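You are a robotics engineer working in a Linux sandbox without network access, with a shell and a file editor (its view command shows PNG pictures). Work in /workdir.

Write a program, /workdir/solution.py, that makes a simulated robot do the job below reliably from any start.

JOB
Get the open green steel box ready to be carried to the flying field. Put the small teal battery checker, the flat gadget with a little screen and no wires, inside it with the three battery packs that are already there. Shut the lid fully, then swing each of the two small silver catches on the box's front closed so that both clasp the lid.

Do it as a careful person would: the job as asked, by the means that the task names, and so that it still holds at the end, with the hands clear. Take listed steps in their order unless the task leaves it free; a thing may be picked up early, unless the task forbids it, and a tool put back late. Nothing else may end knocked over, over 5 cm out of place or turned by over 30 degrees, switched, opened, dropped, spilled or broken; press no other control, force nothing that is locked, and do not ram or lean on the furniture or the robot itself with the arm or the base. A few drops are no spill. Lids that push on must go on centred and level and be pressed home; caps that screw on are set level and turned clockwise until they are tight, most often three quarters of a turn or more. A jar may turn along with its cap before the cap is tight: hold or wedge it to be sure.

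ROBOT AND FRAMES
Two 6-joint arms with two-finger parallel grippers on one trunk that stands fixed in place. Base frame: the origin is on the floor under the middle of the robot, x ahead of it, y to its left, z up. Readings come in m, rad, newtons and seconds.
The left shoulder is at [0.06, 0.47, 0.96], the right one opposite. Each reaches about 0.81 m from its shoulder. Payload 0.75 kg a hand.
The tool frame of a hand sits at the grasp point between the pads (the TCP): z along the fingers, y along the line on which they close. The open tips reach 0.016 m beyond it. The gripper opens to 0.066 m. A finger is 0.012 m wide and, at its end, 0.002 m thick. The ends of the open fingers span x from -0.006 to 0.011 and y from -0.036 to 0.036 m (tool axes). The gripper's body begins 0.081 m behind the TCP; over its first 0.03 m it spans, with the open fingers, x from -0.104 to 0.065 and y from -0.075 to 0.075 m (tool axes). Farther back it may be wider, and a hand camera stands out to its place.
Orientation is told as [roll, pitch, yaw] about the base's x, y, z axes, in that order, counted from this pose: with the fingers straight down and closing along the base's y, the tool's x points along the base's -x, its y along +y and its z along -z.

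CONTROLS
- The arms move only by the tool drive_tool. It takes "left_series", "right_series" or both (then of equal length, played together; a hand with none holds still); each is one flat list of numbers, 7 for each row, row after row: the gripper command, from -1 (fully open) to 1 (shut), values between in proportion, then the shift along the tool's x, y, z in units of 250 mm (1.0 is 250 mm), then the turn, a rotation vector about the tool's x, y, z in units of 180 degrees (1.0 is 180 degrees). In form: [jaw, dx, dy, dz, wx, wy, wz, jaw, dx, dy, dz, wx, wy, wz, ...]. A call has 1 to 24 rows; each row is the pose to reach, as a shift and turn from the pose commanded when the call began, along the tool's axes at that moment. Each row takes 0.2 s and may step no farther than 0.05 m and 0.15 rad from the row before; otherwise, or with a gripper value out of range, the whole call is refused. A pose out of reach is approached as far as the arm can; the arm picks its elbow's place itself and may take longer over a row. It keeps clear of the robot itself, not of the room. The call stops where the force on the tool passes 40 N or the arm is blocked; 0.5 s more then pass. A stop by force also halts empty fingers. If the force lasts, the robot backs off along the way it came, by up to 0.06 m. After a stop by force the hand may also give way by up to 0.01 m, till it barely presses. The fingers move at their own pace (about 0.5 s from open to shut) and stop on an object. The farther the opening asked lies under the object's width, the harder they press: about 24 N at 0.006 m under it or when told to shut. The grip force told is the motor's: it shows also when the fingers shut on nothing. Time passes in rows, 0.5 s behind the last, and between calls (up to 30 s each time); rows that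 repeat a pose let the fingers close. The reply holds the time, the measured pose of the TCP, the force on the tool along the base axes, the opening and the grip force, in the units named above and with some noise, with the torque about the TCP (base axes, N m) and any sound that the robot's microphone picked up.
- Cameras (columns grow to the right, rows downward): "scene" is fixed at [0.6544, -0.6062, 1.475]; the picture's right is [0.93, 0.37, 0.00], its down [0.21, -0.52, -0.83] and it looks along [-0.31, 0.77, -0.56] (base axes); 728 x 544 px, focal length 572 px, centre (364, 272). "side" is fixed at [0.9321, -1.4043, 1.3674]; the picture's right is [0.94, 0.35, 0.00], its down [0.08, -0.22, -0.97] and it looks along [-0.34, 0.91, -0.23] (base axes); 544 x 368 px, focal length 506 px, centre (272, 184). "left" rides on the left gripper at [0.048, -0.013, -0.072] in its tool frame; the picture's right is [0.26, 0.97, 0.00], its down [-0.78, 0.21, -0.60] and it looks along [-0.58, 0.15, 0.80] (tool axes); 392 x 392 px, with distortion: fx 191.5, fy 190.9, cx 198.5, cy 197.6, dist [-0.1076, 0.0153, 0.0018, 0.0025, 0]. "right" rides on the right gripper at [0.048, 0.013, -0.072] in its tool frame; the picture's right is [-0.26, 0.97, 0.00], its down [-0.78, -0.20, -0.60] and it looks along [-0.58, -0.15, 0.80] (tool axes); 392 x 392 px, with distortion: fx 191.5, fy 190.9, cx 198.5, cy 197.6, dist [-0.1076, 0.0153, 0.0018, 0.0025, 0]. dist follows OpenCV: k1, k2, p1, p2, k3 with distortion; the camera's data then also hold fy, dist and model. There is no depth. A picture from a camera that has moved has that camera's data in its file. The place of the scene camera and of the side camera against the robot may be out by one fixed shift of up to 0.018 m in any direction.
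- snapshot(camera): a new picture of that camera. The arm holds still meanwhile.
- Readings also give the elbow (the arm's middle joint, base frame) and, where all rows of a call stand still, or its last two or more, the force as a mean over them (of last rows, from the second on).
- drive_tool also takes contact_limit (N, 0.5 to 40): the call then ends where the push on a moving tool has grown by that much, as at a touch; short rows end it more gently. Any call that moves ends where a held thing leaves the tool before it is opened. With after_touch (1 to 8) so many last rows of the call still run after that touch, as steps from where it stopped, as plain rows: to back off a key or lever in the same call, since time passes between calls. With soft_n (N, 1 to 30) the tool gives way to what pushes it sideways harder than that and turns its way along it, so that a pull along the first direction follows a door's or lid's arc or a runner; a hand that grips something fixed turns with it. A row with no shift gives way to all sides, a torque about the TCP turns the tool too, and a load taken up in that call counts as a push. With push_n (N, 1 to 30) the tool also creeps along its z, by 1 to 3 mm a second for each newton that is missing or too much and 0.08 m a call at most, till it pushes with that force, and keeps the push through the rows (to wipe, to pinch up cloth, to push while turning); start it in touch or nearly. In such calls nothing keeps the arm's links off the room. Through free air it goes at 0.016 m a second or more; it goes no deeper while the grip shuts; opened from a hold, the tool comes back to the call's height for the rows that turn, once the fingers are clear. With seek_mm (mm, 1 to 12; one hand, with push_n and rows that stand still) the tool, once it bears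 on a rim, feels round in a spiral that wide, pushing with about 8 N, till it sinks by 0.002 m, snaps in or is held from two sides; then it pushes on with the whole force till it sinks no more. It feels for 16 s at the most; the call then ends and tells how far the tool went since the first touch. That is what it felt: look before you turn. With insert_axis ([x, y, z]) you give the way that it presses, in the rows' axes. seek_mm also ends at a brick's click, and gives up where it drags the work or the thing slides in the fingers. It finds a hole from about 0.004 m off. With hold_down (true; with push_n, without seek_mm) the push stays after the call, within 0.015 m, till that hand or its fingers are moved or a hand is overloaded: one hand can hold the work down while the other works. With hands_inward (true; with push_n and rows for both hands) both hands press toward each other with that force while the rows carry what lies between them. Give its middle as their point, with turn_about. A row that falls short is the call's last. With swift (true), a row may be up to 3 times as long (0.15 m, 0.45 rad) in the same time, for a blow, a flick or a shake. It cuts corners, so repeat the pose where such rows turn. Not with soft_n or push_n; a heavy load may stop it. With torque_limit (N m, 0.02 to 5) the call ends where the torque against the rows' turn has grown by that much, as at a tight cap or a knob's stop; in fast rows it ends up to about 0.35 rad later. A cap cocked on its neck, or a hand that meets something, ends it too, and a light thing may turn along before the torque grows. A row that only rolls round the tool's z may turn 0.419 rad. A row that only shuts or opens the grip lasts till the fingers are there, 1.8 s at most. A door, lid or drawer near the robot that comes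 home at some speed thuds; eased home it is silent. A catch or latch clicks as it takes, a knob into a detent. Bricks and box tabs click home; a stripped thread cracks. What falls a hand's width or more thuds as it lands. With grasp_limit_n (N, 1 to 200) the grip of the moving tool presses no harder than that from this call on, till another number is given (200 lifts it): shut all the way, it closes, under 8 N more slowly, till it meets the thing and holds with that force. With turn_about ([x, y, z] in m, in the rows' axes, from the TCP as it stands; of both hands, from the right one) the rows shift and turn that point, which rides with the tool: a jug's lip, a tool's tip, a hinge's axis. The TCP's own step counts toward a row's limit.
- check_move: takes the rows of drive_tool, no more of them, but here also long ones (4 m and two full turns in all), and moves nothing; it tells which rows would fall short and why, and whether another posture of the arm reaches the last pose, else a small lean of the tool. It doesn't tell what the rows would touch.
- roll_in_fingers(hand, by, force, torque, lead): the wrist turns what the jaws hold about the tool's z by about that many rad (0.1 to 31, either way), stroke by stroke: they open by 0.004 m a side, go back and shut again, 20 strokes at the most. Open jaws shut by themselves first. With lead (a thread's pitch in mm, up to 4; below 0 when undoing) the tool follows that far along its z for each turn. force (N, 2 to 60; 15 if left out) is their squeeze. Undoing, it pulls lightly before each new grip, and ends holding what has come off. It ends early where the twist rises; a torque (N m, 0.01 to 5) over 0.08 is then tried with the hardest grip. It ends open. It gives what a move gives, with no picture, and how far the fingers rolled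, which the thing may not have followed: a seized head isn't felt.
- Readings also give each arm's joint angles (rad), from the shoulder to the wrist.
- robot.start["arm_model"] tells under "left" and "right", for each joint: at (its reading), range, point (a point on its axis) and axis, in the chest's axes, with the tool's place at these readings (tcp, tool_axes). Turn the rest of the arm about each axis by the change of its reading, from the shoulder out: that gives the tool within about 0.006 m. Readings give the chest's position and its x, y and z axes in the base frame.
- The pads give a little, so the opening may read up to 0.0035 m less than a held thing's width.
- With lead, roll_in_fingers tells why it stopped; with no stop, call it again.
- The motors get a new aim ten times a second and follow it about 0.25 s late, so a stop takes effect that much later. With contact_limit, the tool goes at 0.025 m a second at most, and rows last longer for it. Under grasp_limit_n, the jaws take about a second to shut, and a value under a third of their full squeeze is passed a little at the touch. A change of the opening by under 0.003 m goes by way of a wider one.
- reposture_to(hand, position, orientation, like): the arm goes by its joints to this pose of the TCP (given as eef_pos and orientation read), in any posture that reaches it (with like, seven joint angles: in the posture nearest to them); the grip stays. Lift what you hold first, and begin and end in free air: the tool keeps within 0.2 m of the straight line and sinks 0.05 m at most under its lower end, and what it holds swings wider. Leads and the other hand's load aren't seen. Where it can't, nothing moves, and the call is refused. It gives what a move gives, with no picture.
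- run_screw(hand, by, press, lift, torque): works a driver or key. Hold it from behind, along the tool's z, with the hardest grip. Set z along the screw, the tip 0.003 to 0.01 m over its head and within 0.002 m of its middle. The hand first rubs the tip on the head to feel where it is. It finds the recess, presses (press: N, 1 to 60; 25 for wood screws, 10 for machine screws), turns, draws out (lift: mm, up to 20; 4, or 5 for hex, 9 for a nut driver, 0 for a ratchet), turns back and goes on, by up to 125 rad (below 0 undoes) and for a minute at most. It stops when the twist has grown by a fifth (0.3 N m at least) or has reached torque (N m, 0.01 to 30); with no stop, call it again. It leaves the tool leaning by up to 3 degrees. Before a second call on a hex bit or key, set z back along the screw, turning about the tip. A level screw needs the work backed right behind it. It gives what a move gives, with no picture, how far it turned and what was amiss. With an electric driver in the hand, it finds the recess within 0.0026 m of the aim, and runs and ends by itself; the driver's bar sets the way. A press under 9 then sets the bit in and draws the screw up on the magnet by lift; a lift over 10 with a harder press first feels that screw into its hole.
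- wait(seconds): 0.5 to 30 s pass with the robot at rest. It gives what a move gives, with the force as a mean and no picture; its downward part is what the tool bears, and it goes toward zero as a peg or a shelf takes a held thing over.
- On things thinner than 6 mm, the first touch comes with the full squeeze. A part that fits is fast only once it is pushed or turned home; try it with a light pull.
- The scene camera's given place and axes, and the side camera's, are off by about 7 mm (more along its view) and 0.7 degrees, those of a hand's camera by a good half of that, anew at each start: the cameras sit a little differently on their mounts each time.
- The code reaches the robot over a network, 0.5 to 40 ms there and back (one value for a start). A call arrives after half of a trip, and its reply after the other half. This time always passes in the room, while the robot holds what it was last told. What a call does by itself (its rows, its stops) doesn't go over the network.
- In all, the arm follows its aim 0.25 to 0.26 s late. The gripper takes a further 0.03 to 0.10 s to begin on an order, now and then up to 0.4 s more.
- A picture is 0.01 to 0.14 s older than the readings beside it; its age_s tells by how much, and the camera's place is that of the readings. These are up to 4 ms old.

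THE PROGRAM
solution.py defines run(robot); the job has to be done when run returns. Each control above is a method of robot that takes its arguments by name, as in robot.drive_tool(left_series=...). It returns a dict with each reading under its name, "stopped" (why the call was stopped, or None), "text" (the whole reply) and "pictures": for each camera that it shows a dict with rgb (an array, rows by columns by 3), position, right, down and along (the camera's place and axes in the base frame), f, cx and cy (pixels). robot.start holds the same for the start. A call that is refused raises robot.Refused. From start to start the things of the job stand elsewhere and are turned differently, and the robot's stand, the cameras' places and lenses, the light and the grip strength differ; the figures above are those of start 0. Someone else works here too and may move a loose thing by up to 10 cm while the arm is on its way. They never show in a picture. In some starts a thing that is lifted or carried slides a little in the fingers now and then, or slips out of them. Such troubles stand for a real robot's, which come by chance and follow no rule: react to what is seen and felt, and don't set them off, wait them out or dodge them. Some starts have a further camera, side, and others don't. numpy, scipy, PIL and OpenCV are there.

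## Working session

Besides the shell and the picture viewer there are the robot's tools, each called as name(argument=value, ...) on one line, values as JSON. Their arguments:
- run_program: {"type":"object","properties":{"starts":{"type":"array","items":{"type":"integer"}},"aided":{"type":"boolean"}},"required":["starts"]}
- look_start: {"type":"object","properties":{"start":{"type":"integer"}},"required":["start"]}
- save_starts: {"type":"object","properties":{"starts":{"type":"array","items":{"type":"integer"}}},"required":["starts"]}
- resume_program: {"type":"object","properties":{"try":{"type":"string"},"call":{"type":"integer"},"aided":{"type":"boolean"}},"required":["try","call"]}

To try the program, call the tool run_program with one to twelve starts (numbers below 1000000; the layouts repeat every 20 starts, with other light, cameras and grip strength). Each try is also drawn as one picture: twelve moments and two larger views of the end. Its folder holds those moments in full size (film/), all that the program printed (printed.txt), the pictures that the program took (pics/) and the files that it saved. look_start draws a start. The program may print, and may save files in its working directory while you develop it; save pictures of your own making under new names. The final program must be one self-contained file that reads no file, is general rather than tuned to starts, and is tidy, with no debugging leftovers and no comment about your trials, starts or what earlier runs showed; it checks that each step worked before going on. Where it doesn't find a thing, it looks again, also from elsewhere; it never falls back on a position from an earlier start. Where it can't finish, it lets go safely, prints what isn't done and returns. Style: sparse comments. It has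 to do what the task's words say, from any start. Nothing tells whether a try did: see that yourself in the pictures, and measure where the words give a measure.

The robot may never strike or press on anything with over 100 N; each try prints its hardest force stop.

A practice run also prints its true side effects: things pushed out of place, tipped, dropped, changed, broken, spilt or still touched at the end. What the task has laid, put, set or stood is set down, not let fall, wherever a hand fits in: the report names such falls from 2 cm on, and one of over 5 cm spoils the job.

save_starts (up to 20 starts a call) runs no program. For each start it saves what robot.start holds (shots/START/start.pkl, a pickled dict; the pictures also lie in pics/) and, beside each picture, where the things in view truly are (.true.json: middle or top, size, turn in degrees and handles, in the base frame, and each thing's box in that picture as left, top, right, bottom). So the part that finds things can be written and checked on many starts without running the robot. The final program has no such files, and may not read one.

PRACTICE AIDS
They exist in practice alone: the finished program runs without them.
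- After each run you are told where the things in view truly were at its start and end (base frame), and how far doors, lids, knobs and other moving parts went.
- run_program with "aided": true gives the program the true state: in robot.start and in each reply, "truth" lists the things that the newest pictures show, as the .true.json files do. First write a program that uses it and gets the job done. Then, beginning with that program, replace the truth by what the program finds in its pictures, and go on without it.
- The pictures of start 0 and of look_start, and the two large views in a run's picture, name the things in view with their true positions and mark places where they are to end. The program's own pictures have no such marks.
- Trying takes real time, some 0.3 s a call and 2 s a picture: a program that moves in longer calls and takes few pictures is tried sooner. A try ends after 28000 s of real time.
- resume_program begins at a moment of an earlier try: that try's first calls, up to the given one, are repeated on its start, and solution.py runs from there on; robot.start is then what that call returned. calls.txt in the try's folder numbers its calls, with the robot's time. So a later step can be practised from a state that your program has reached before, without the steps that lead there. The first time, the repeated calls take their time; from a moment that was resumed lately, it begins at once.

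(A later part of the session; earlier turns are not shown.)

```bash
cd /workdir && cat src/g_job.py
```

```text
# --------------------------------------------------------------------- job

def spreads(*values):
    """A covariance of turns about x, y, z and shifts along them."""
    return np.diag(values)**2


def apart(A, B):
    """How far two poses lie apart, a turn counted at the checker's end."""
    d = twist(inverse(A) @ B)
    return np.linalg.norm(d[3:]) + CHECKER[0] * np.linalg.norm(d[:3])


def required(result, trouble):
    if not result:
        raise Trouble(trouble)
    return result


class Job:
    def __init__(self, robot):
        self.robot, self.belief = robot, Belief()
        self.room = Room(self.belief)
        self.arms = [Arm(robot, hand, self.room) for hand in HANDS]
        pictures = robot.start["pictures"]
        self.views = [arm.place_view(View(pictures[arm.hand])) for arm in self.arms]
        self.views += [View(picture) for name, picture in pictures.items() if name not in HANDS]
        self.surveyed, self.busy = [], None
        self.checker = self.checker_view = None
        self.fallen = False

    def fixed_views(self):
        names = [name for name in self.robot.start["pictures"] if name not in HANDS]
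        return [View(self.robot.snapshot(camera=name)["pictures"][name]) for name in names]

    def park(self):
        for arm in self.arms:
            arm.park()

    def withdraw(self):
        for arm in self.arms:
            arm.withdraw()

    # The box

    def box_fits(self, view):
        shape, prior = box_shape(self.room.lid), spreads(0.02, 0.02, 0.1, 0.03, 0.03, 0.02)
        return [Fit(view, shape, inverse(view.pose) @ B, prior) for B in spot_box(view, self.room.lid)]

    def spot(self, views):
        """Set the box where these pictures show it, if any does."""
        found = []
        for view in views:
            fit = max(self.box_fits(view), key=lambda fit: fit.count, default=None)
            if fit and fit.share > 0.55 and fit.count > 120:
                found.append((fit.count, view.pose @ fit.M))
        if found:
            best = max(found, key=lambda item: item[0])[1]
            x, y, _ = np.mean([B[:3, 3] for _, B in found if apart(B, best) < 0.07], axis=0)
            self.belief.put_box(flat_pose(x, y, self.belief.box()[2, 3], heading(best[:3, 0])))
            self.belief.loosen_box(0.02, 0.02)
        return bool(found)

    def find_box(self, views=()):
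        """Find the box in the given pictures, else in new ones, with the hands raised and turned step by step."""
        waists = [0, 0.5, 1.0]
        while not self.spot(views):
            waist = required(waists, "the box is nowhere to be seen").pop(0)
            for arm in self.arms:
                arm.travel(REST - np.eye(6)[0] * waist * np.sign(arm.shoulder[1]))
            views = [arm.look() for arm in self.arms] + self.fixed_views()
        return True

    def box_fit(self, view, lid):
        loose = spreads(0.08, 0.08, 0.08, 0.03, 0.03, 0.03)
        return Fit(view, box_shape(lid), inverse(view.pose) @ self.belief.box(), loose, 0.1)

    def see_box(self, arm, view):
        """Tell whether a hand's picture shows the box, and learn from it if it shows enough."""
        fit = self.box_fit(view, self.room.lid)
        if fit.share < 0.65:
            fit = max([fit] + self.box_fits(view), key=lambda fit: fit.count)
        note('box', arm, fit)
        if fit.share < 0.5:
            return False

        def miss(x):
            return twist(inverse(fit.M) @ inverse(arm.camera(x)) @ self.belief.box(x))

        noise = fit.cov + spreads(0.005, 0.005, 0.005, 0.001, 0.001, 0.001)
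        surprise = self.belief.surprise(miss, noise)
        note('miss', miss(self.belief.x), surprise)
        if fit.count < 140 or fit.share < 0.6:
            view.box = inverse(view.pose) @ self.belief.box()
            return surprise < 10
        if surprise > 6:
            self.belief.loosen_box(0.1, 0.3)
        self.belief.update(miss, noise)
        view.pose, view.box = arm.camera(), fit.M
        return True

    def look_at_box(self, arm, way, target=(0, -0.06, 0.08), reach=0.26):
        B = self.belief.box()
        view = arm.face(carry(B, target), B[:3, :3] @ way, reach)
        return view if view and self.see_box(arm, view) else None

    def survey(self, arm):
        """Learn an arm's errors from three views of the box."""
        arm.other.park()
        self.busy = arm
        if arm in self.surveyed:
            return
        side = np.sign(-carry(inverse(self.belief.box()), arm.shoulder)[0])
        views = [self.look_at_box(arm, way) for way in ((0.3 * side, 0.5, -1), (0, 1, -1), (0.7 * side, 0.7, -1))]
        if not any(views):
            self.find_box()
            raise Trouble(f"the {arm.hand} hand does not see the box")
        self.views += [view for view in views if view]
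        self.surveyed.append(arm)

    # The checker

    def hints(self):
        """Places where the pictures not yet searched seem to show the checker, likeliest first."""
        views, self.views, guesses, places = self.views, [], [], []
        for view in views:
            for match, C in spot_checkers(view, self.belief.box()[2, 3]):
                if match > 0.3 and min(np.linalg.norm(C[:3, 3] - arm.shoulder) for arm in self.arms) < 0.95:
                    guesses.append([*C[:3, 3], match**4 * unit(view.pose[:3, 3] - C[:3, 3])[2]**2])
        guesses = np.array(guesses)
        while len(guesses):
            near = cdist(guesses[:, :3], guesses[:, :3]) < 0.07
            group = near[(near @ guesses[:, 3]).argmax()]
            places.append(np.average(guesses[group, :3], axis=0, weights=guesses[group, 3]))
            guesses = guesses[~group]
        return places

    def likely_places(self):
        """Where to look for the checker: where it was, where pictures hint at it, then all round the box."""
        if self.checker is not None:
            self.views = []
            yield self.checker
        yield from map(pose, self.hints()[:2])
        self.park()
        self.views += self.fixed_views()
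        yield from map(pose, self.hints()[:3])
        for x, y in ((0.3, 0), (0.05, 0), (0.45, -0.1), (0.3, 0.15), (0.1, -0.2), (-0.25, -0.1)):
            yield self.belief.box() @ pose((x, y, CHECKER[2]))
            yield from map(pose, self.hints()[:1])

    def lying_checker(self, view, near, within):
        """The checker's pose where a hand's picture shows it lying near a pose, or None."""
        flat = (0,), spreads(0.03, 0.03, 0.3, 0.02, 0.02, 0.004), 0.68
        askew = (0, 0.015, 0.03, 0.045), spreads(0.3, 0.3, 0.3, 0.02, 0.02, 0.01), 0.8
        for rises, prior, least in (flat, askew) if self.fallen else (flat,):
            guesses = [(C, 0) for rise in rises for match, C in spot_checkers(view, near[2, 3] - CHECKER[2] + rise)
                       if match > 0.5 and np.linalg.norm(C[:3, 3] - near[:3, 3]) < within]
            fits = [Fit(view, checker_shape(), inverse(view.pose) @ C, prior, span, (6, 4, 3, 3, 2.5, 2.5))
                    for C, span in guesses + [(near, 0.06)]]
            [note('lying', view, fit) for fit in fits]
            best = max((fit for fit in fits if fit.share > least), key=lambda fit: fit.count, default=None)
            if best and best.count > 24:
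                C = view.pose @ best.M
                C = C if C[:3, 0] @ near[:3, 0] > 0 else C @ ABOUT
                return C if C[2, 2] < 0.98 else flat_pose(*C[:3, 3], heading(C[:3, 0]))

    def over_box(self, point):
        return (np.abs(carry(inverse(self.belief.box()), point))[:2] < BOX[:2]).all()

    def stowed(self):
        """Whether the checker was last seen through the box's opening, well under its rim."""
        eye, place = self.checker_view.pose[:3, 3], self.checker[:3, 3]
        depth = self.belief.box()[2, 3] + BOX[2] - place[2]
        crossing = place + (eye - place) * depth / (eye - place)[2]
        return depth > 0.03 and self.over_box(place) and self.over_box(crossing)

    def find_checker(self):
        for near in self.likely_places():
            place = near[:3, 3]
            arm = min(self.arms, key=lambda arm: np.linalg.norm(place - arm.shoulder) + 0.05 * (arm is not self.busy))
            self.survey(arm)
            slant = 0.15 if self.over_box(place) else 0.5
            view = arm.face(place, slant * unit((place - arm.shoulder) * [1, 1, 0]) - Z, 0.22)
            if view:
                self.views.append(view)
                found = self.lying_checker(view, near, 0.25)
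                if found is not None:
                    self.checker, self.checker_view = found, view
                    return arm
        self.checker = None
        raise Trouble("the checker is nowhere to be seen")

    def held_checker(self, arm, view, holder):
        """The checker's pose in a holder's fingers, as a hand's picture shows it, or None."""
        hand = inverse(view.pose) @ holder.tool()
        view.hidden = np.maximum(view.hidden, finger_mask(view, hand, holder.width))
        prior = spreads(0.05, 0.2, 0.2, 0.008, 0.003, 0.005) if arm is holder else spreads(*[0.06] * 3, *[0.008] * 3)
        fit = Fit(view, checker_shape(), hand @ holder.held, prior, 0.08)
        note('held', view, fit, hand @ holder.held)
        if fit.share > 0.5 and fit.count > 20:
            return view.pose @ fit.M

    def gauge_grip(self, arm):
        view = arm.look()
        C = self.held_checker(arm, view, arm)
        if C is not None:
            arm.hold(C)
        return view

    def still_there(self, arm):
        """Look at the checker from close by, and tell whether it has stayed where it was."""
        before, seen = self.checker, self.lying_checker(arm.look(), self.checker, 0.05)
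        if seen is not None:
            self.checker = seen
        return seen is not None and apart(seen, before) < 0.02

    def drag(self, arm):
        plan = required(plan_drag(arm, self.checker, self.checker_view), "the checker cannot be gripped where it lies")
        note('nudge', plan.cost, plan.how[0][:3], plan.how[1][:3, 3] * 1000)
        arm.opening = FULL_OPEN
        arm.travel(plan.path[0])
        if self.still_there(arm):
            arm.grip(0.004)
            first, last = (shifted(T, -0.008 * Z) for T in self.checker @ plan.how)
            arm.move(shifted(first, 0.02 * Z))
            arm.follow(line(arm.tool(), first, 0.005) + line(first, last, 0.008), touch=True)
            note('at', arm, last)
            arm.move(shifted(arm.tool(), 0.05 * Z))
            arm.grip(FULL_OPEN)

    def pick(self, arm):
        costs = {each: place_costs(each) for each in self.arms}
        if not plan_pick(arm, self.checker, costs[arm]) and arm.other not in self.surveyed:
            self.survey(arm.other)
            arm.other.park()
        plan = plan_pick(arm, self.checker, onward_costs(arm, costs))
        note('pick', plan)
        if not plan:
            return self.drag(arm)
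        arm.opening = FULL_OPEN
        arm.travel(plan.path[0])
        for height in (0.012, 0):
            required(self.still_there(arm), "the checker is not where it was")
            arm.move(shifted(self.checker @ plan.how, Z * height))
        note('at', arm, self.checker @ plan.how)
        arm.grip(0)
        note('gripped', arm)
        required(arm.gripping, "the fingers missed the checker")
        arm.hold(self.checker)
        arm.move(shifted(arm.tool(), Z * 0.05))
        self.gauge_grip(arm)

    def hand_over(self, giver):
        taker, plan = giver.other, required(plan_handover(giver), "the hands cannot meet")
        posture, grasp = plan.how
        note('handover', plan)
        giver.travel(posture)
        self.gauge_grip(giver)
        taker.opening = FULL_OPEN
        taker.travel(plan.path[0])
        for back in (0.025, 0):
            C = self.held_checker(taker, taker.look(), giver)
            required(C is not None, "the taking hand does not see the checker")
            taker.move(backed(C @ grasp, back))
            note('at', taker, backed(C @ grasp, back))
        taker.grip(0)
        note('gripped', taker)
        required(taker.gripping, "the taking hand missed the checker")
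        taker.hold(C)
        giver.held = None
        giver.grip(FULL_OPEN)
        giver.move(backed(giver.tool(), 0.06))
        giver.park()
        self.gauge_grip(taker)

    def lay(self, arm, planner):
        def plan():
            return required(planner(), "the checker cannot be laid down")

        arm.travel(plan().path[0])
        if not self.see_box(arm, self.gauge_grip(arm)):
            self.look_at_box(arm, (0, 0.5, -1))
            arm.travel(plan().path[0])
        above, _, near, down = plan().poses
        arm.move(above)
        arm.move(near)
        arm.move(shifted(down, -0.002 * Z), 0.006, touch=True)
        note('at', arm, down)
        if np.linalg.norm(arm.tool()[:3, 3] - down[:3, 3]) > 0.012:
            arm.move(above)
            raise Trouble("something is in the checker's way")
        C, arm.held = down @ arm.held, None
        self.checker = flat_pose(*C[:2, 3], self.belief.box()[2, 3] + CHECKER[2], heading(C[:3, 0]))
        arm.grip(FULL_OPEN)
        arm.move(above)

    def holder(self):
        return next((arm for arm in self.arms if arm.held is not None), None)

    def put_back(self):
        arm = self.holder()
        if arm:
            self.lay(arm, lambda: plan_put_back(arm, self.checker))

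    def stow_checker(self):
        """Take the next steps with the checker; true once it is seen lying in the box."""
        if not self.holder():
            arm = self.find_checker()
            if self.stowed():
                return True
            self.pick(arm)
        if self.holder() and not plan_place(self.holder(), self.holder().held):
            self.hand_over(self.holder())
        arm = self.holder()
        if arm:
            self.lay(arm, lambda: plan_place(arm, arm.held))

    # The lid and the catches

    def ready(self, planner, name):
        """The arm that does a planner's move best, with the other one out of its way."""
        self.park()
        plans = {arm: planner(arm) for arm in self.arms}
        able = required([arm for arm in self.arms if plans[arm]], f"no hand reaches {name}")
        arm = min(able, key=lambda arm: plans[arm].cost + (arm not in self.surveyed))
        self.survey(arm)
        return arm

    def see_lid(self, arm, target, reach):
        """The lid's angle in a new picture."""
        B = self.belief.box()
        view = required(arm.face(carry(B, target), B[:3, :3] @ (0, 1, -0.7), reach), "the lid cannot be seen")
        fits = {angle: self.box_fit(view, angle) for angle in (0, 0.07, 0.15, LID_OPEN)}
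        self.room.lid = max(fits, key=lambda angle: fits[angle].count * fits[angle].share * (1.1 if angle == 0 else 1))
        note('lids', [int(f.share * f.count) for f in fits.values()])
        if not self.see_box(arm, view):
            self.room.lid = LID_OPEN
            raise Trouble("the lid cannot be made out")
        return self.room.lid

    def shut_lid(self):
        """Lower the lid by its tab; true if it is then seen to be shut."""
        arm = self.ready(plan_lid, "the lid")
        lid = self.see_lid(arm, (0, 0, 0.13), 0.26)
        if lid == 0:
            return True
        plan, B = required(plan_lid(arm), "no hand reaches the lid"), self.belief.box()
        note('lid', arm, plan.how)
        arm.opening = fork_opening(plan.how[0])
        arm.travel(plan.path[0])
        arm.move(B @ fork_pose(lid, *plan.how))
        angles = np.r_[np.arange(lid, 0.14, -0.07), np.arange(min(lid, 0.14), -0.04, -0.008)]
        arm.follow([B @ fork_pose(angle, *plan.how) for angle in angles], touch=True)
        arm.opening = FULL_OPEN
        arm.move(backed(arm.tool(), 0.05))
        return self.see_lid(arm, (0, -0.08, 0.08), 0.24) == 0

    def see_catch(self, arm, side):
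        """A catch's angle, from the first of several viewpoints that shows it."""
        for way, reach in (((0, 1, -0.7), 0.21), ((0.4 * side, 1, -1), 0.24), ((-0.4 * side, 1, -1), 0.27)):
            view = self.look_at_box(arm, way, CATCH * [0.6 * side, 1, 1], reach)
            angle = view and catch_angle(view, side)
            note('angle', side, angle and np.degrees(angle))
            if angle is not None:
                return angle
        raise Trouble("the catch cannot be made out")

    def close_catch(self, side):
        """Swing a catch home by its thumb fin, each time a little farther; true once it is seen closed."""
        arm = self.ready(lambda arm: plan_catch(arm, side), "the catch")
        for beyond in np.radians([14, 24, 34]):
            if self.see_catch(arm, side) < CLASPED / 3:
                return True
            plan, B = required(plan_catch(arm, side), "no hand reaches the catch"), self.belief.box()
            note('catch', arm, plan.how)
            stroke = [B @ catch_push(side, angle, *plan.how) for angle in (1.5, *np.linspace(1.4, -beyond, 12))]
            off = B @ shifted(catch_push(side, 0.1, *plan.how), -0.012 * Y)
            arm.opening = FULL_OPEN
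            arm.travel(plan.path[0])
            arm.move(stroke[0])
            arm.follow(stroke[1:], touch=True)
            note('at', arm, stroke[-1])
            arm.move(off, 0.006)
            arm.move(backed(off, 0.07))
        return self.see_catch(arm, side) < CLASPED

    def persist(self, step, times):
        """Repeat a step until it reports success, recovering from what goes wrong in it."""
        failures = 0
        for _ in range(times):
            try:
                if failures:
                    self.withdraw()
                if failures == 2:
                    self.put_back()
                if step():
                    return True
                failures = 0
            except (Trouble, self.robot.Refused, np.linalg.LinAlgError) as trouble:
                print(f"Trouble: {trouble}.")
                note('trouble', trouble)
                failures += 1
                if isinstance(trouble, Dropped):
                    self.checker = pose((*trouble.place[:2], self.belief.box()[2, 3] + CHECKER[2]))
                    self.fallen = True
        return False

    def leave(self):
        self.put_back()
        self.withdraw()
        self.park()
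        return True


def run(robot):
    job = Job(robot)
    steps = [("finding the box", lambda: job.find_box(job.views), 1),
             ("putting the checker into the box", job.stow_checker, 12),
             ("shutting the lid", job.shut_lid, 4),
             ("closing the left catch", lambda: job.close_catch(-1), 2),
             ("closing the right catch", lambda: job.close_catch(1), 2)]
    while steps and job.persist(*steps[0][1:]):
        steps.pop(0)
    undone = [name for name, _, _ in steps]
    if not job.persist(job.leave, 3):
        undone.append("taking the hands away")
    print(f"Not done: {'; '.join(undone)}." if undone else "The checker is in the box; lid and catches are shut.")
```

```bash
cd /workdir && cat src/a_geom.py src/c_things.py src/c_zhand.py src/d_est.py src/d_zroom.py
```

```text
"""Put the battery checker into the steel box, shut the lid and close both catches."""
import itertools
from collections import namedtuple

import cv2
import numpy as np
from scipy.spatial.distance import cdist

X, Y, Z = np.eye(3)
HANDS = ("left", "right")
BENCH = 0.75  # usual bench height, the first guess for the searches


class Trouble(Exception):
    """A step that cannot be finished."""


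class Dropped(Trouble):
    """The checker has left the fingers."""

    def __init__(self, place):
        super().__init__("the checker has left the fingers")
        self.place = place


# ---------------------------------------------------------------- geometry

def unit(v):
    return np.asarray(v, float) / np.linalg.norm(v)


def turn(w):
    return cv2.Rodrigues(np.asarray(w, float))[0]


def turn_vector(R):
    w = np.array([R[2, 1] - R[1, 2], R[0, 2] - R[2, 0], R[1, 0] - R[0, 1]]) / 2
    s, c = np.linalg.norm(w), (np.trace(R) - 1) / 2
    if s < 1e-6:
        return w if c > 0 else cv2.Rodrigues(R)[0].ravel()
    return w * np.arctan2(s, c) / s


def pose(p=(0, 0, 0), R=np.eye(3)):
    T = np.eye(4)
    T[:3, :3], T[:3, 3] = R, p
    return T


def inverse(T):
    return pose(-T[:3, :3].T @ T[:3, 3], T[:3, :3].T)


def carry(T, points):
    return np.asarray(points, float) @ T[:3, :3].T + T[:3, 3]


def shifted(T, d):
    return pose(T[:3, 3] + d, T[:3, :3])


def backed(T, by):
    return T @ pose(-Z * by)


def twist_pose(x):
    return pose(x[3:], turn(x[:3]))


def twist(T):
    return np.r_[turn_vector(T[:3, :3]), T[:3, 3]]


def axes(z, x):
    z = unit(z)
    x = unit(np.asarray(x, float) - z * np.dot(x, z))
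    return np.column_stack([x, np.cross(z, x), z])


def flat_pose(x, y, z, yaw):
    return pose((x, y, z), turn(Z * yaw))


def heading(v):
    return np.arctan2(v[1], v[0])


def wrap(a):
    return (a + np.pi) % (2 * np.pi) - np.pi


def line(A, B, step=0.03, angle=0.1):
    """Poses from A (left out) to B, evenly spaced."""
    d = twist(inverse(A) @ B)
    n = int(np.ceil(max(np.linalg.norm(d[3:]) / step, np.linalg.norm(d[:3]) / angle, 1)))
    return [A @ twist_pose(d * (k + 1) / n) for k in range(n)]


def corners(low, high):
    return np.array(list(itertools.product(*zip(low, high))))


def rim(low, high, T=np.eye(4)):
    """Points along the edges of a block."""
    ticks = [np.linspace(a, b, int((b - a) / 0.014) + 2) for a, b in zip(low, high)]
    points = np.array(list(itertools.product(*ticks)))
    return carry(T, points[(np.isclose(points, low) | np.isclose(points, high)).sum(1) >= 2])


def block(low, high, T=np.eye(4)):
    return T @ pose(np.add(low, high) / 2), np.subtract(high, low) / 2


def distance(blocks, points):
    """Each point's distance to the nearest block, below zero inside one."""
    frames, halves = (np.array(part) for part in zip(*blocks))
    d = np.abs((points - frames[:, None, :3, 3]) @ frames[:, :3, :3]) - halves[:, None]
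    return (np.linalg.norm(np.maximum(d, 0), axis=2) + np.minimum(d.max(2), 0)).min(0)


def jacobian(f, n, h=1e-5):
    f0 = f(np.zeros(n))
    return np.stack([(f(e * h) - f0) / h for e in np.eye(n)], -1)


# -------------------------------------------------------------- kinematics

UPPER, FORE, HAND, CROOK = 0.3059, 0.3, 0.1997, 0.196
LOW = np.array([-2.9, -1.7, 0.42, -2.8, -1.7, -2.9])
HIGH = np.array([2.9, 1.2, 2.95, 2.8, 2.1, 2.9])


class Chain:
    """One arm: waist, shoulder, elbow and a roll-pitch-roll wrist."""

    def __init__(self, start, hand):
        model = start["arm_model"][hand]
        self.hand = hand
        self.shoulder = np.add(start["chest position"], model["point"][1])
        s = np.sign(model["axis"][0][2])
        self.signs = np.array([s, 1, 1, s, 1, s])

    def joints(self, reply):
        return np.delete(reply[self.hand + "_joint angles"], 2) * self.signs

    def reading(self, reply):
        roll, pitch, yaw = reply[self.hand + "_orientation"]
        R = turn(Z * yaw) @ turn(Y * pitch) @ turn(X * roll) @ np.diag([-1.0, 1, -1])
        return pose(reply[self.hand + "_eef_pos"], R)

    def elbow(self, q):
        lean = q[1] + CROOK
        return self.shoulder + turn(Z * q[0]) @ [np.sin(lean), 0, np.cos(lean)] * UPPER

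    def forward(self, q):
        F = turn(Z * q[0]) @ turn(Y * (q[1] + q[2]))
        R = F @ turn(Z * q[3]) @ turn(Y * q[4]) @ turn(Z * q[5])
        return pose(self.elbow(q) + F[:, 2] * FORE + R[:, 2] * HAND, R)

    def solve(self, T, near=None):
        """Joint angles for a tool pose, or None beyond reach."""
        w = T[:3, 3] - T[:3, 2] * HAND - self.shoulder
        d = np.linalg.norm(w)
        if not 0.1 < d < UPPER + FORE:
            return None
        waist = heading(w)
        lift = np.arccos(w[2] / d) - np.arccos((UPPER**2 + d * d - FORE**2) / (2 * UPPER * d)) - CROOK
        bend = np.pi + CROOK - np.arccos((UPPER**2 + FORE**2 - d * d) / (2 * UPPER * FORE))
        M = (turn(Z * waist) @ turn(Y * (lift + bend))).T @ T[:3, :3]
        both = [np.array([waist, lift, bend, np.arctan2(s * M[1, 2], s * M[0, 2]),
                          s * np.arccos(np.clip(M[2, 2], -1, 1)), np.arctan2(s * M[2, 1], -s * M[2, 0])])
                for s in (1, -1)]
        return both[0] if near is None else min(both, key=lambda q: np.abs(wrap(q - near)).sum())

    @staticmethod
    def load(q):
        """Gravity's moment on shoulder and elbow, about 1 at full stretch."""
        out = q[1] + q[2]
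        hand = HAND * (np.sin(out) * np.cos(q[4]) + np.cos(out) * np.cos(q[3]) * np.sin(q[4]))
        outer = 1.5 * FORE * np.sin(out) + 0.5 * hand
        return np.array([0, 2.2 * UPPER * np.sin(q[1] + CROOK) + outer, outer, 0, 0, 0])


# ------------------------------------------------------------------ things
# Box frame: origin under its middle, x to the right along its front, y toward the hinge.
# Checker frame: origin in the middle of its body, x along its length, z through its screen.

BOX = np.array([0.15, 0.0903, 0.109])
HINGE = np.array([0, 0.092, 0.111])
LID_OPEN = np.radians(105)
TAB = np.array([0, -0.112, 0.112])
CATCH = np.array([0.0925, -0.097, 0.076])
CLASPED = np.radians(6.5)
CHECKER = np.array([0.033, 0.022, 0.0075])
ABOUT = pose(R=turn(Z * np.pi))


def lid_pose(angle):
    return pose(HINGE, turn(-X * angle)) @ pose(-HINGE)


def catch_pose(side, angle):
    """A catch's frame: origin on its pivot, z along its hook. Side is -1 for the left one, else 1."""
    return pose(CATCH * [side, 1, 1], turn(Y * side * angle))


def box_shape(lid):
    x, y, z = BOX
    L = lid_pose(lid)
    painted = faces((-x, -y, 0), BOX)[:4] + faces((-0.151, -0.0912, 0.1103), (0.151, 0.0889, 0.116), L) + [
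        panel((-x, -y, 0.003), (x, y, 0.003)), panel((-0.0353, -0.1113, 0.1135), (0.0353, -0.0912, 0.1135), L)]
    label = panel((-0.049, -y - 3e-4, 0.0384), (0.049, -y - 3e-4, 0.0745))
    return Shape("green", painted, [label])


def checker_shape(rounding=0.003):
    return Shape("teal", faces(rounding - CHECKER, CHECKER - rounding), [], rounding)


def spot_box(view, lid):
    """Flat poses at which the box covers most green and least else in a view, best first."""
    mask = cv2.morphologyEx(np.uint8(view.green * (1 - view.hidden) > 0.7), cv2.MORPH_OPEN, np.ones((5, 5)))
    found = patches(cv2.morphologyEx(mask, cv2.MORPH_CLOSE, np.ones((11, 11))), 600)
    if not found:
        return []
    gain = cv2.resize((view.green - 0.35) * (1 - view.hidden), None, fx=0.25, fy=0.25, interpolation=cv2.INTER_AREA)
    parts = corners(BOX * [-1, -1, 0], BOX), carry(lid_pose(lid), corners(BOX * [-1, -1, 1], BOX))
    to_camera = inverse(view.pose)

    def score(g):
        cover = np.zeros(gain.shape, np.uint8)
        M = to_camera @ flat_pose(g[0], g[1], BENCH, g[2])
        for part in parts:
            uv = np.clip((view.project(carry(M, part)) + 0.5) / 4 - 0.5, -2000, 2000)
            cv2.fillConvexPoly(cover, cv2.convexHull((uv * 16).astype(np.int32)), 1, shift=4)
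        return float(gain[cover > 0].sum())

    x, y, _ = view.on_plane(middle(found[0]), BENCH + 0.1)[0]
    near = np.linspace(-0.15, 0.15, 7)
    guesses = sorted(itertools.product(x + near, y + near, np.arange(18) * np.pi / 9), key=score)[-4:]
    results = sorted((climb(score, g, (0.025, 0.025, 0.17)) for g in guesses), key=lambda item: -item[0])
    return [flat_pose(g[0], g[1], BENCH, g[2]) for _, g in results]


def spot_checkers(view, ground):
    """Teal patches as (how well the checker's outline matches, from 0 to 1; its flat pose), best first."""
    mask = cv2.morphologyEx(np.uint8(view.surely_teal & (view.hidden < 0.5)), cv2.MORPH_CLOSE, np.ones((5, 5)))
    to_camera, body, height = inverse(view.pose), corners(0.001 - CHECKER, CHECKER - 0.001), ground + CHECKER[2]
    results = []
    for outline in patches(mask, 30)[:12]:
        x, y, _ = view.on_plane(middle(outline), height)[0]
        if np.hypot(x, y) > 1.3:
            continue

        def overlap(g):
            uv = view.project(carry(to_camera @ flat_pose(g[0], g[1], height, g[2]), body))
            model = cv2.convexHull(uv.astype(np.float32))
            both = cv2.intersectConvexConvex(outline, model)[0]
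            return both / (cv2.contourArea(outline) + cv2.contourArea(model) - both)

        guess = max(((x, y, yaw) for yaw in np.arange(8) * np.pi / 8), key=overlap)
        match, g = climb(overlap, guess, (0.004, 0.004, 0.2))
        results.append((match, flat_pose(g[0], g[1], height, g[2])))
    return sorted(results, key=lambda item: -item[0])


def catch_angle(view, side):
    """The angle at which a catch's bare metal shows against the box's paint, or None."""
    points = np.mgrid[-0.0145:0.02:0.002, 0:1, -0.035:0.054:0.002].reshape(3, -1).T
    gap = distance([block((-0.007, -1, -0.028), (0.012, 1, 0.009)), block((0.005, -1, 0), (0.012, 1, 0.046)),
                    block((-0.008, -1, 0.04), (0.012, 1, 0.046))], points)
    metal, paint = gap < 0, (gap > 0.002) & (gap < 0.007)
    best, found, near = 0.35, None, np.linspace(-0.0036, 0.0036, 7)
    for angle, across, up in itertools.product(np.radians(np.r_[-6:12, 12:70:3]), near, near):
        uv = view.project(carry(view.box @ shifted(catch_pose(side, angle), (across, 0, up)), points * [side, 1, 1]))
        green = sample(view.green, uv)
        contrast = green[paint].mean() - green[metal].mean()
        if contrast > best and view.shows(uv[metal]).mean() > 0.85:
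            best, found = contrast, angle
    return found


# ---------------------------------------------------------------- the hand

FULL_OPEN = 0.066
# Cross-sections of a finger in the tool frame: z, x from and to, y from and to (outward from its pad).
FINGER = np.array([[0.0165, -0.002, 0.0082, 0, 0.0004], [-0.033, -0.021, 0.0165, 0.0056, 0.0278],
                   [-0.042, -0.0245, 0.024, 0.007, 0.028], [-0.051, -0.028, 0.025, 0.0076, 0.028],
                   [-0.08, -0.022, 0.02, 0.0076, 0.03]])
FINGERTIP = np.array([0.003, 0, 0.0165])
GRIPPER = np.vstack([rim((-0.032, -0.075, -0.115), (0.022, 0.075, -0.078)),
                     rim((-0.036, -0.025, -0.2), (0.028, 0.025, -0.125)),
                     rim((0.046, -0.021, -0.092), (0.065, 0.021, -0.073)),
                     rim((-0.023, -0.022, -0.016), (0.023, 0.022, 0.016), pose((-0.081, 0, -0.116), turn(Y * 0.43)))])


def fingers(width, count=13, back=-0.08):
    """Corners of cross-sections from the tip back, by finger, section and corner."""
    z = np.linspace(FINGER[0, 0], back, count)
    x0, x1, y0, y1 = (np.interp(-z, -FINGER[:, 0], column) for column in FINGER.T[1:])
    one = np.array([[x, y + width / 2, z] for x in (x0, x1) for y in (y0, y1)]).transpose(2, 0, 1)
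    return np.array([one, one * [1, -1, 1]])


def finger_mask(view, M, width):
    """The pixels that a hand at M in the camera's frame covers."""
    mask = np.zeros(view.hidden.shape, np.uint8)
    for finger in view.project(carry(M, fingers(width))):
        for k in range(len(finger) - 1):
            cv2.fillConvexPoly(mask, cv2.convexHull(finger[k:k + 2].reshape(-1, 2).astype(np.int32)), 1)
    return cv2.dilate(mask, np.ones((5, 5))).astype(np.float32)


def finger_shift(views, M, width):
    """How far the fingers' outline in a hand's pictures lies from where M puts it, in the tool frame."""
    sections = fingers(width, 25, -0.02)
    ends = np.linspace(sections[:, 0, 0], sections[:, 0, 3], 6, axis=1)
    edges = [*sections[:, :, 0], *sections[:, :, 3], *ends]
    points = np.vstack(edges)
    along = np.vstack([np.gradient(views[0].project(carry(M, edge)), axis=0) for edge in edges])
    across = 0.8 * along[:, ::-1] * [-1, 1] / np.linalg.norm(along, axis=1)[:, None]
    shift = np.zeros(3)
    for reach, count in ((0.012, 25), (0.0015, 13)):
        trials = shift + np.array(list(itertools.product(np.linspace(-reach, reach, count), repeat=3)))
        uv = views[0].project(carry(M, points + trials[:, None]))
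        contrast = sum(np.linalg.norm(sample(v.tone, uv + across) - sample(v.tone, uv - across), axis=-1)**0.5
                       for v in views)
        shift = trials[contrast.sum(1).argmax()]
    return shift


# ------------------------------------------------------------- calibration

class Belief:
    """A Kalman filter over each arm's joint offsets, droop and camera mount, and the box's pose."""

    ARM_SPREAD = np.array([25, 15, 20, 50, 25, 45, 8, 8, 7, 7, 7, 4, 4, 4]) * 1e-3
    BOX_AT = slice(28, 32)

    def __init__(self):
        self.x = np.r_[np.zeros(28), 1.2, 0, BENCH, -np.pi / 2]  # the box is out of reach until it is seen
        self.P = np.diag(np.r_[self.ARM_SPREAD, self.ARM_SPREAD, 0.03, 0.03, 0.008, 0.03]**2)

    def part(self, hand, x):
        return (self.x if x is None else x)[14 * HANDS.index(hand):][:14]

    def offsets(self, hand, q, x=None):
        part = self.part(hand, x)
        return part[:6] + Chain.load(q) * np.r_[0, part[6:8], 0, 0, 0]

    def mount(self, hand, x=None):
        return twist_pose(self.part(hand, x)[8:])

    def box(self, x=None):
        return flat_pose(*(self.x if x is None else x)[self.BOX_AT])

    def put_box(self, T):
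        self.x[self.BOX_AT] = *T[:3, 3], heading(T[:3, 0])

    def loosen_box(self, shift, angle):
        self.P[self.BOX_AT, self.BOX_AT] += np.diag([shift, shift, 0, angle])**2

    def loosen_arm(self, hand, angle):
        joints = self.part(hand, np.arange(len(self.x)))[:6]
        self.P[joints, joints] += angle**2

    def spread(self, miss):
        H = jacobian(lambda d: miss(self.x + d), len(self.x))
        return H, H @ self.P @ H.T

    def surprise(self, miss, noise):
        r = miss(self.x)
        return float(np.sqrt(r @ np.linalg.solve(self.spread(miss)[1] + noise, r)))

    def update(self, miss, noise):
        """Learn from a measurement; miss(x) is how far the state x is from explaining it."""
        before = self.x.copy()
        for _ in range(2):
            H, S = self.spread(miss)
            gain = self.P @ H.T @ np.linalg.inv(S + noise)
            self.x = before - gain @ (miss(self.x) + H @ (before - self.x))
        self.P -= gain @ H @ self.P
        self.P = (self.P + self.P.T) / 2


# --------------------------------------------------------------- obstacles

class Room:
    """What the arms have to keep clear of."""

    def __init__(self, belief):
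        self.belief, self.lid, self.arms = belief, LID_OPEN, []

    def blocks(self, lid=None):
        B, (x, y, z) = self.belief.box(), BOX + 0.001
        L = B @ lid_pose(self.lid if lid is None else lid)
        S = pose(np.mean([arm.shoulder for arm in self.arms], axis=0))
        bench = [block((-2, -2, -1), (2, 2, 0), B), block((-2, 0.3, 0), (2, 2, 0.16), B)]
        walls = [block((-x, -y - 0.008, 0), (x, 0.003 - y, z), B), block((-x, y - 0.003, 0), (x, y, z), B),
                 block((-x, -y, 0), (0.003 - x, y, z), B), block((x - 0.003, -y, 0), (x, y, z), B)]
        packs = [block((-0.125, -0.04, 0), (-0.025, y, 0.038), B), block((-0.025, -0.03, 0), (0.05, 0.08, 0.015), B)]
        catches = [block((left, -0.12, 0.045), (left + 0.045, -y, 0.085), B) for left in (-0.1, 0.055)]
        cover = [block((-x, -0.094, 0.108), (x, y, 0.116), L), block((-0.036, TAB[1], 0.11), (0.036, -y, 0.116), L),
                 block((-0.093, -0.104, 0.11), (0.093, -y, 0.116), L)]
        stand = [block((-0.3, -0.61, -0.3), (0.13, 0.61, -0.125), S),
                 block((-0.26, -0.04, -0.2), (-0.16, 0.04, 0.8), S)]
        return bench + walls + packs + catches + cover + stand

    def clearance(self, arm, q, touching=False, lid=None, other=None):
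        """The least gap round an arm at q. When touching, its fingertips and their load don't count."""
        points, radii = arm.body(q, touching)
        gap = (distance(self.blocks(lid) + [block((-0.06, -0.06, -0.2), (0.06, 0.06, 0.03), pose(arm.shoulder))],
                        points) - radii).min()
        far, far_radii = other or arm.other.body()
        if np.linalg.norm(far[far_radii > 0, None] - points[radii > 0], axis=2).min() < 0.5:
            gap = min(gap, (cdist(points, far) - radii[:, None] - far_radii).min())
        return gap
```

```bash
cd /workdir && cat src/b_vision.py; cat dev/hook.py; cat dev/slip.py; cat dev/ed.py; ls dev runs
```

```text
# ------------------------------------------------------------------ vision

class View:
    """A picture with its camera."""

    def __init__(self, picture):
        self.rgb = np.asarray(picture["rgb"], np.float32)[:, :, :3]
        self.size = np.array(self.rgb.shape[1::-1])
        u, _, vt = np.linalg.svd(np.column_stack([picture["right"], picture["down"], picture["along"]]))
        self.pose = pose(picture["position"], u @ vt)
        self.f = np.array([picture["f"], picture.get("fy", picture["f"])])
        self.centre = np.array([picture["cx"], picture["cy"]]) - 0.5
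        self.dist = np.asarray(picture.get("dist", np.zeros(5)), float)
        self.hidden = np.zeros(self.rgb.shape[:2], np.float32)
        self.box = None  # the box's pose in the camera's frame, once it is known
        smooth = cv2.GaussianBlur(self.rgb, (0, 0), 0.8)
        self.tone = np.sqrt(smooth + 4)
        r, g, b = np.log(smooth + 6).transpose(2, 0, 1)
        self.green = np.clip((np.minimum(g - r, g - b) + 0.06) / 0.18, 0, 1)
        self.teal = np.clip((np.minimum(g, b) - r - 0.08) / 0.3, 0, 1)
        self.surely_teal = (self.teal > 0.45) & (b - g < 0.42 * (g - r)) & (g - b < 0.06 * (g - r)) & (g > 3.5)

    def project(self, P):
        depth = np.maximum(P[..., 2], 1e-3)
        x, y = P[..., 0] / depth, P[..., 1] / depth
        k1, k2, p1, p2, k3 = self.dist
        r2 = np.minimum(x * x + y * y, 4)
        gain = 1 + r2 * (k1 + r2 * (k2 + r2 * k3))
        u = x * gain + 2 * p1 * x * y + p2 * (r2 + 2 * x * x)
        v = y * gain + 2 * p2 * x * y + p1 * (r2 + 2 * y * y)
        return np.stack([u, v], -1) * self.f + self.centre

    def on_plane(self, uv, height):
        """Where the rays of pixels meet a level plane."""
        K = np.array([[self.f[0], 0, self.centre[0]], [0, self.f[1], self.centre[1]], [0, 0, 1]])
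        xy = cv2.undistortPoints(np.asarray(uv, float).reshape(-1, 1, 2), K, self.dist).reshape(-1, 2)
        rays = np.column_stack([xy, np.ones(len(xy))]) @ self.pose[:3, :3].T
        eye = self.pose[:3, 3]
        return eye + rays * ((height - eye[2]) / np.minimum(rays[:, 2], -1e-3))[:, None]

    def shows(self, uv, margin=3):
        inside = ((uv > margin) & (uv < self.size - 1 - margin)).all(-1)
        return inside & (sample(self.hidden, uv) < 0.1)

    def off_bench(self, point):
        """Whether something else than the bench's warm brown shows at a point."""
        uv = self.project(carry(inverse(self.pose), [point]))
        red, green, blue = sample(self.tone, uv)[0]
        return bool(self.shows(uv)[0]) and (red < 1.04 * blue or red < 0.99 * green)


def sample(image, uv):
    flat = uv.reshape(-1, 2).astype(np.float32)
    grid = np.vstack([flat, np.zeros((1024 - len(flat) % 1024, 2), np.float32)]).reshape(-1, 1024, 2)
    out = cv2.remap(image, grid, None, cv2.INTER_LINEAR, borderMode=cv2.BORDER_REPLICATE)
    return out.reshape(-1, *image.shape[2:])[:len(flat)].reshape(uv.shape[:-1] + image.shape[2:])


def panel(low, high, T=np.eye(4)):
    """A rectangle between two corners that share one coordinate: a corner and two sides."""
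    sides = np.diag(np.subtract(high, low))
    return np.vstack([carry(T, low), sides[sides.any(1)] @ T[:3, :3].T])


def faces(low, high, T=np.eye(4)):
    """A block's four walls, its bottom and its top."""
    (x0, y0, z0), (x1, y1, z1) = low, high
    return [panel(a, b, T) for a, b in ((low, (x1, y0, z1)), ((x0, y1, z0), high), (low, (x0, y1, z1)),
                                        ((x1, y0, z0), high), (low, (x1, y1, z0)), ((x0, y0, z1), high))]


class Shape:
    """Rectangles, each in the thing's own colour (paint 1) or not (paint 0), padded by a rounding."""

    def __init__(self, colour, painted, bare, rounding=0.0):
        self.colour, self.rounding = colour, rounding
        self.panels = np.array(painted + bare)
        self.paint = np.r_[np.ones(len(painted)), np.zeros(len(bare) + 1)]

    def cast(self, eye, points):
        corner, rays = self.panels[:, 0], points - eye
        normal = np.cross(self.panels[:, 1], self.panels[:, 2])
        t = ((corner - eye) * normal).sum(1) / (rays @ normal.T + 1e-15)
        hit = t > 0
        for side in (self.panels[:, 1], self.panels[:, 2]):
            side = side / (side**2).sum(1)[:, None]
            along = ((eye - corner) * side).sum(1) + t * (rays @ side.T)
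            hit &= (along >= 0) & (along <= 1)
        t = np.where(hit, t, np.inf)
        return np.where(hit.any(1), t.argmin(1), -1), t.min(1)

    def edges(self, view, M):
        """Visible edge points, their pixels and normals, and how the paint changes across them."""
        eye = inverse(M)[:3, 3]
        sides = {tuple(np.round(2 * p + d, 4)): (p, d) for a, u, w in self.panels
                 for p, d in ((a, u), (a, w), (a + u, w), (a + w, u))}
        P, D = [], []
        for p, d in sides.values():
            n = int(np.clip(np.linalg.norm(d) * view.f[0] / np.linalg.norm(p + d / 2 - eye) / 3, 2, 70))
            P.append(p + d * ((np.arange(n) + 0.5) / n)[:, None])
            D.append(np.tile(unit(d), (n, 1)))
        P, D = np.vstack(P), np.vstack(D)
        far = np.linalg.norm(P - eye, axis=1)
        across = np.cross(P - eye, D)
        broadside = np.linalg.norm(across, axis=1) / far
        across *= (1.5 / view.f[0] / (broadside + 1e-9))[:, None]
        before, after = self.cast(eye, P - across)[0], self.cast(eye, P + across)[0]
        keep = ((1 - self.cast(eye, P)[1]) * far < 0.002) & (before != after) & (broadside > 0.15)
        change = self.paint[after] - self.paint[before]
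        keep &= (carry(M, P)[:, 2] > 0.02) & ((change != 0) | (self.rounding == 0))
        P, D, across, change = P[keep], D[keep], across[keep], change[keep]
        P = P - across * (change * self.rounding / np.linalg.norm(across, axis=1))[:, None]
        uv = view.project(carry(M, P))
        normal = (view.project(carry(M, P + D * 1e-3)) - uv)[:, ::-1] * [-1, 1]
        normal /= np.linalg.norm(normal, axis=1)[:, None] + 1e-12
        normal *= np.sign(((view.project(carry(M, P + across)) - uv) * normal).sum(1))[:, None]
        return P, uv, normal, change


def peak_offsets(response, offsets, reach):
    """For each row the offset and height of its peak, nearer ones preferred."""
    best = (response * np.exp(-0.5 * (offsets / reach)**2)).argmax(1)
    rows, k = np.arange(len(best)), np.clip(best, 1, len(offsets) - 2)
    a, b, c = response[rows, k - 1], response[rows, k], response[rows, k + 1]
    fine = np.clip(0.5 * (a - c) / np.minimum(a - 2 * b + c, -1e-6), -1, 1)
    return offsets[k] + fine * (offsets[1] - offsets[0]), b * (best == k)


def best_aim(view, shape, M, span):
    """The turn of the camera, within span, that lays the shape's outline best on its colour."""
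    P, uv, normal, change = shape.edges(view, M)
    keep = (change != 0) & (np.abs(uv - view.size / 2) < view.size / 2 + 30).all(1)
    colour = cv2.GaussianBlur(getattr(view, shape.colour), (0, 0), 2)
    pan = np.linspace(-span, span, 2 * int(span * view.f[0] / 3.5) + 3)
    turns = np.array([turn(w) for w in itertools.product(pan, pan, np.linspace(-0.7, 0.7, 5) * span)])
    uv = view.project(carry(M, P[keep]) @ turns.transpose(0, 2, 1))
    step = sample(colour, uv + 4 * normal[keep]) - sample(colour, uv - 4 * normal[keep])
    return pose(R=turns[(step * change[keep] * view.shows(uv)).sum(1).argmax()]) @ M


class Fit:
    """A shape laid on a picture's edges: its pose M in the camera, covariance and share of edges found."""

    def __init__(self, view, shape, M, prior, span=0.0, reaches=(10, 8, 6, 5, 4, 3, 3, 2.5, 2.5)):
        expected, weight = M, np.linalg.inv(prior)
        self.M, self.cov, self.share, self.count = M, prior, 0.0, 0
        if span:
            M = best_aim(view, shape, M, span)
        for reach in reaches:
            P, uv, normal, change = shape.edges(view, M)
            keep = view.shows(uv, 4) & ((change != 0) | (reach < 4))
            if keep.sum() < 12:
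                return
            P, uv, normal, change = P[keep], uv[keep], normal[keep], change[keep]
            offsets = np.arange(-reach - 2, reach + 2.01, 0.5)
            probes = uv[:, None] + normal[:, None] * offsets[None, :, None]
            colour, tone = sample(getattr(view, shape.colour), probes), sample(view.tone, probes)
            step = np.maximum((colour[:, 8:] - colour[:, :-8]) * change[:, None], 0)
            slope = np.linalg.norm(tone[:, 5:-3] - tone[:, 3:-5], axis=2)
            if reach >= 4:
                response = step * np.sqrt(np.minimum(slope, 1.5)) / 0.2
            else:
                response = slope * np.where(change[:, None] != 0, np.minimum(step * 3, 1), 0.6) / 0.12
            found, height = peak_offsets(response * view.shows(probes[:, 4:-4], 0), offsets[4:-4], reach)
            trust = np.clip(height - 0.5, 0, 1) * np.where(change != 0, 1, 0.4)
            target = uv + normal * found[:, None]

            def miss(x):
                return ((view.project(carry(M @ twist_pose(x), P)) - target) * normal).sum(1)

            for _ in range(3):
                r, J = miss(np.zeros(6)), jacobian(miss, 6)
                w = trust / (1 + (3 * r / reach)**2)**2 / (reach / 2)**2
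                H = J.T @ (J * w[:, None]) + weight
                M = M @ twist_pose(-np.linalg.solve(H, J.T @ (w * r) + weight @ twist(inverse(expected) @ M)))
        self.M, self.cov = M, np.linalg.inv(H)
        self.count = int(((np.abs(r) < 1.5) & (trust > 0.2) & (change != 0)).sum())
        self.share = self.count / max((change != 0).sum(), 1)


def climb(score, guess, steps):
    """The best score near a guess, and where it is."""
    guess = np.array(guess, float)
    best = score(guess)
    for size in (1, 0.5, 0.25, 0.125):
        for _ in range(12):
            near = [guess + s * size * e for e in np.diag(steps) for s in (1, -1)]
            scores = [score(n) for n in near]
            if max(scores) <= best:
                break
            best, guess = max(scores), near[int(np.argmax(scores))]
    return best, guess


def patches(mask, least):
    """Convex outlines of a mask's patches, largest first."""
    outlines = cv2.findContours(mask.astype(np.uint8), cv2.RETR_EXTERNAL, cv2.CHAIN_APPROX_SIMPLE)[0]
    outlines = sorted((c for c in outlines if cv2.contourArea(c) >= least), key=cv2.contourArea, reverse=True)
    return [cv2.convexHull(c)[:, 0].astype(np.float32) for c in outlines]


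def middle(outline):
    m = cv2.moments(outline)
    return m["m10"] / m["m00"], m["m01"] / m["m00"]




import pickle as _pk
np.set_printoptions(precision=1,suppress=True,linewidth=200,floatmode='fixed')
_S=[None];_N=[]
class _Spy:
    def __init__(s,robot): s.r=robot;s.start=robot.start;s.Refused=robot.Refused;s.log=[];s.last=robot.start
    def __getattr__(s,n):
        f=getattr(s.r,n)
        def g(**k):
            r=f(**k);s.log.append((n,k,r));s.last={**s.last,**r}
            extra=[l for l in r['text'].split('\n') if not l.startswith(('clock','left_','right_','chest','taken','left joints','right joints'))]
            if extra or r['stopped']: _say(r['stopped'],extra)
            return r
        return g
def _say(*a):
    open('notes.txt','a').write('[%d] '%len(_S[0].log)+' '.join(map(str,a))+'\n')
def _truth(spy,name):
    for r in [l[2] for l in spy.log[::-1]]+[spy.start]:
        for t in r.get('truth',[]):
            if t['name']==name: return t
def note(k,*a):
    n=len(_S[0].log)
    if k=='box': _say('box',a[0].hand,'%.2f'%a[1].share,a[1].count);_N.append((n,k,a[1].M,a[0].room.lid,a[0].q.copy(),a[0].belief.x.copy()))
    elif k=='miss': _say('   miss',a[0]*1000,'surprise %.1f'%a[1])
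    elif k in('lying','held'):
        v,f=a[:2];C=v.pose@f.M;t=_truth(_S[0],'battery checker');_N.append((n,k,f.M,v.pose,v.hidden>.5,*a[2:]))
        _say(k,'%.2f'%f.share,f.count,C[:3,3]*1000,'yaw %.0f'%np.degrees(heading(C[:3,0])),*(['change',twist(inverse(a[2])@f.M)*1000] if k=='held' else []),t and (t['centre'],t['yaw'],t['tilt']))
    elif k=='at': _say('at',a[0].hand,twist(inverse(a[1])@a[0].tool())*1000,a[0].reply[a[0].hand+'_ft_force'])
    elif k=='gripped': _say(k,a[0].hand,a[0].width,a[0].reply[a[0].hand+'_gripper_force'])
    elif k in('pick','handover'): _say(k,a[0] and ('%.1f'%a[0].cost,np.degrees(twist(pose(R=np.diag([-1.,1,-1]))@(a[0].how if k=='pick' else a[0].how[1]))[:3])))
    else: _say(k,*[getattr(x,'hand',x) for x in a])
_run=run
def run(robot):
    if len(robot.start['pictures'])<3:
        robot.start['pictures']={c:robot.snapshot(camera=c)['pictures'][c] for c in ('scene','left','right')}
    spy=_S[0]=_Spy(robot);open('notes.txt','w')
    try: _run(spy)
    finally: _pk.dump((spy.start,spy.log),open('log.pkl','wb'));_pk.dump(_N,open('notes.pkl','wb'))

_lay=Job.lay;_once=[]
def _slip(self,arm,planner):
    if not _once:
        _once.append(1)
        y=_truth(_S[0],'battery safety box')['centre'];key=round(y[0]*1000)
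        dx={445:(-0.19,0.02),338:(-0.13,0.03)}.get(key) or _OFF[key%len(_OFF)]
        arm.travel(planner().path[0])
        arm.move(shifted(arm.tool(),self.belief.box()[:3,:3]@[dx[0],dx[1],0.01]))
        self.robot.drive_tool(**{arm.hand+'_series':[-1,0,0,0,0,0,0]*4})
        self.robot.drive_tool(**{arm.hand+'_series':[1,0,0,0,0,0,0]*4})
        _say('SLIP',dx)
    return _lay(self,arm,planner)
_OFF=[(0.045,0),(0.06,0),(-0.16,0.0),(0.035,0)]
Job.lay=_slip
def sub(f,a,b):
    f='/workdir/src/'+f;s=open(f).read();assert s.count(a)==1,(f,a,s.count(a));open(f,'w').write(s.replace(a,b))
def between(f,a,b,new):
    f='/workdir/src/'+f;s=open(f).read();i=s.index(a);j=s.index(b,i) if b else len(s);open(f,'w').write(s[:i]+new+s[j:])
dev:
a.py
again.py
base.py
c1.py
c2.py
c3.py
cd.py
cur.py
e1.py
e2.py
e3.py
e4.py
e5.py
ed.py
f1.py
f2.py
f3.py
f4.py
fake.py
fall.py
final_v1.py
fr.npy
fr.py
fr2.pkl
fr2.py
fr3.py
hook.py
k1.py
kin.py
l1.py
l2.py
l3.py
lib.py
ov.py
p1.py
p2.py
p3.py
p4.py
p5.py
p6.py
p7.py
r1.py
r2.py
r3.py
replay.py
same.py
sheet.py
short.py
slip.py
src_before_tidy
st.py
t1.py
t10.py
t11.py
t2.py
t3.py
t4.py
t5.py
t6.py
t7.py
t8.py
t9.py
tr.py
vis.py
zoom.py

runs:
002_start0
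003_start0
004_start0
004_start8
005_start0
006_start0
007_start10
007_start6
008_start10
008_start16
008_start6
008_start7
009_start10
009_start18
009_start32
009_start7
010_start1
010_start6
010_start7
011_start7
012_start7
013_start11
013_start12
013_start2
013_start3
013_start4
014_start13
014_start15
014_start5
014_start8
014_start9
015_start20
015_start21
015_start27
015_start34
015_start36
015_start37
015_start38
015_start39
016_start30
016_start41
016_start46
017_start46
018_start22
018_start25
018_start28
018_start29
018_start30
018_start41
019_start100
019_start101
019_start102
019_start103
019_start104
019_start105
019_start106
019_start107
019_start108
019_start109
020_start104
020_start105
021_start104
022_start104
023_start105
024_start105
025_start104
```

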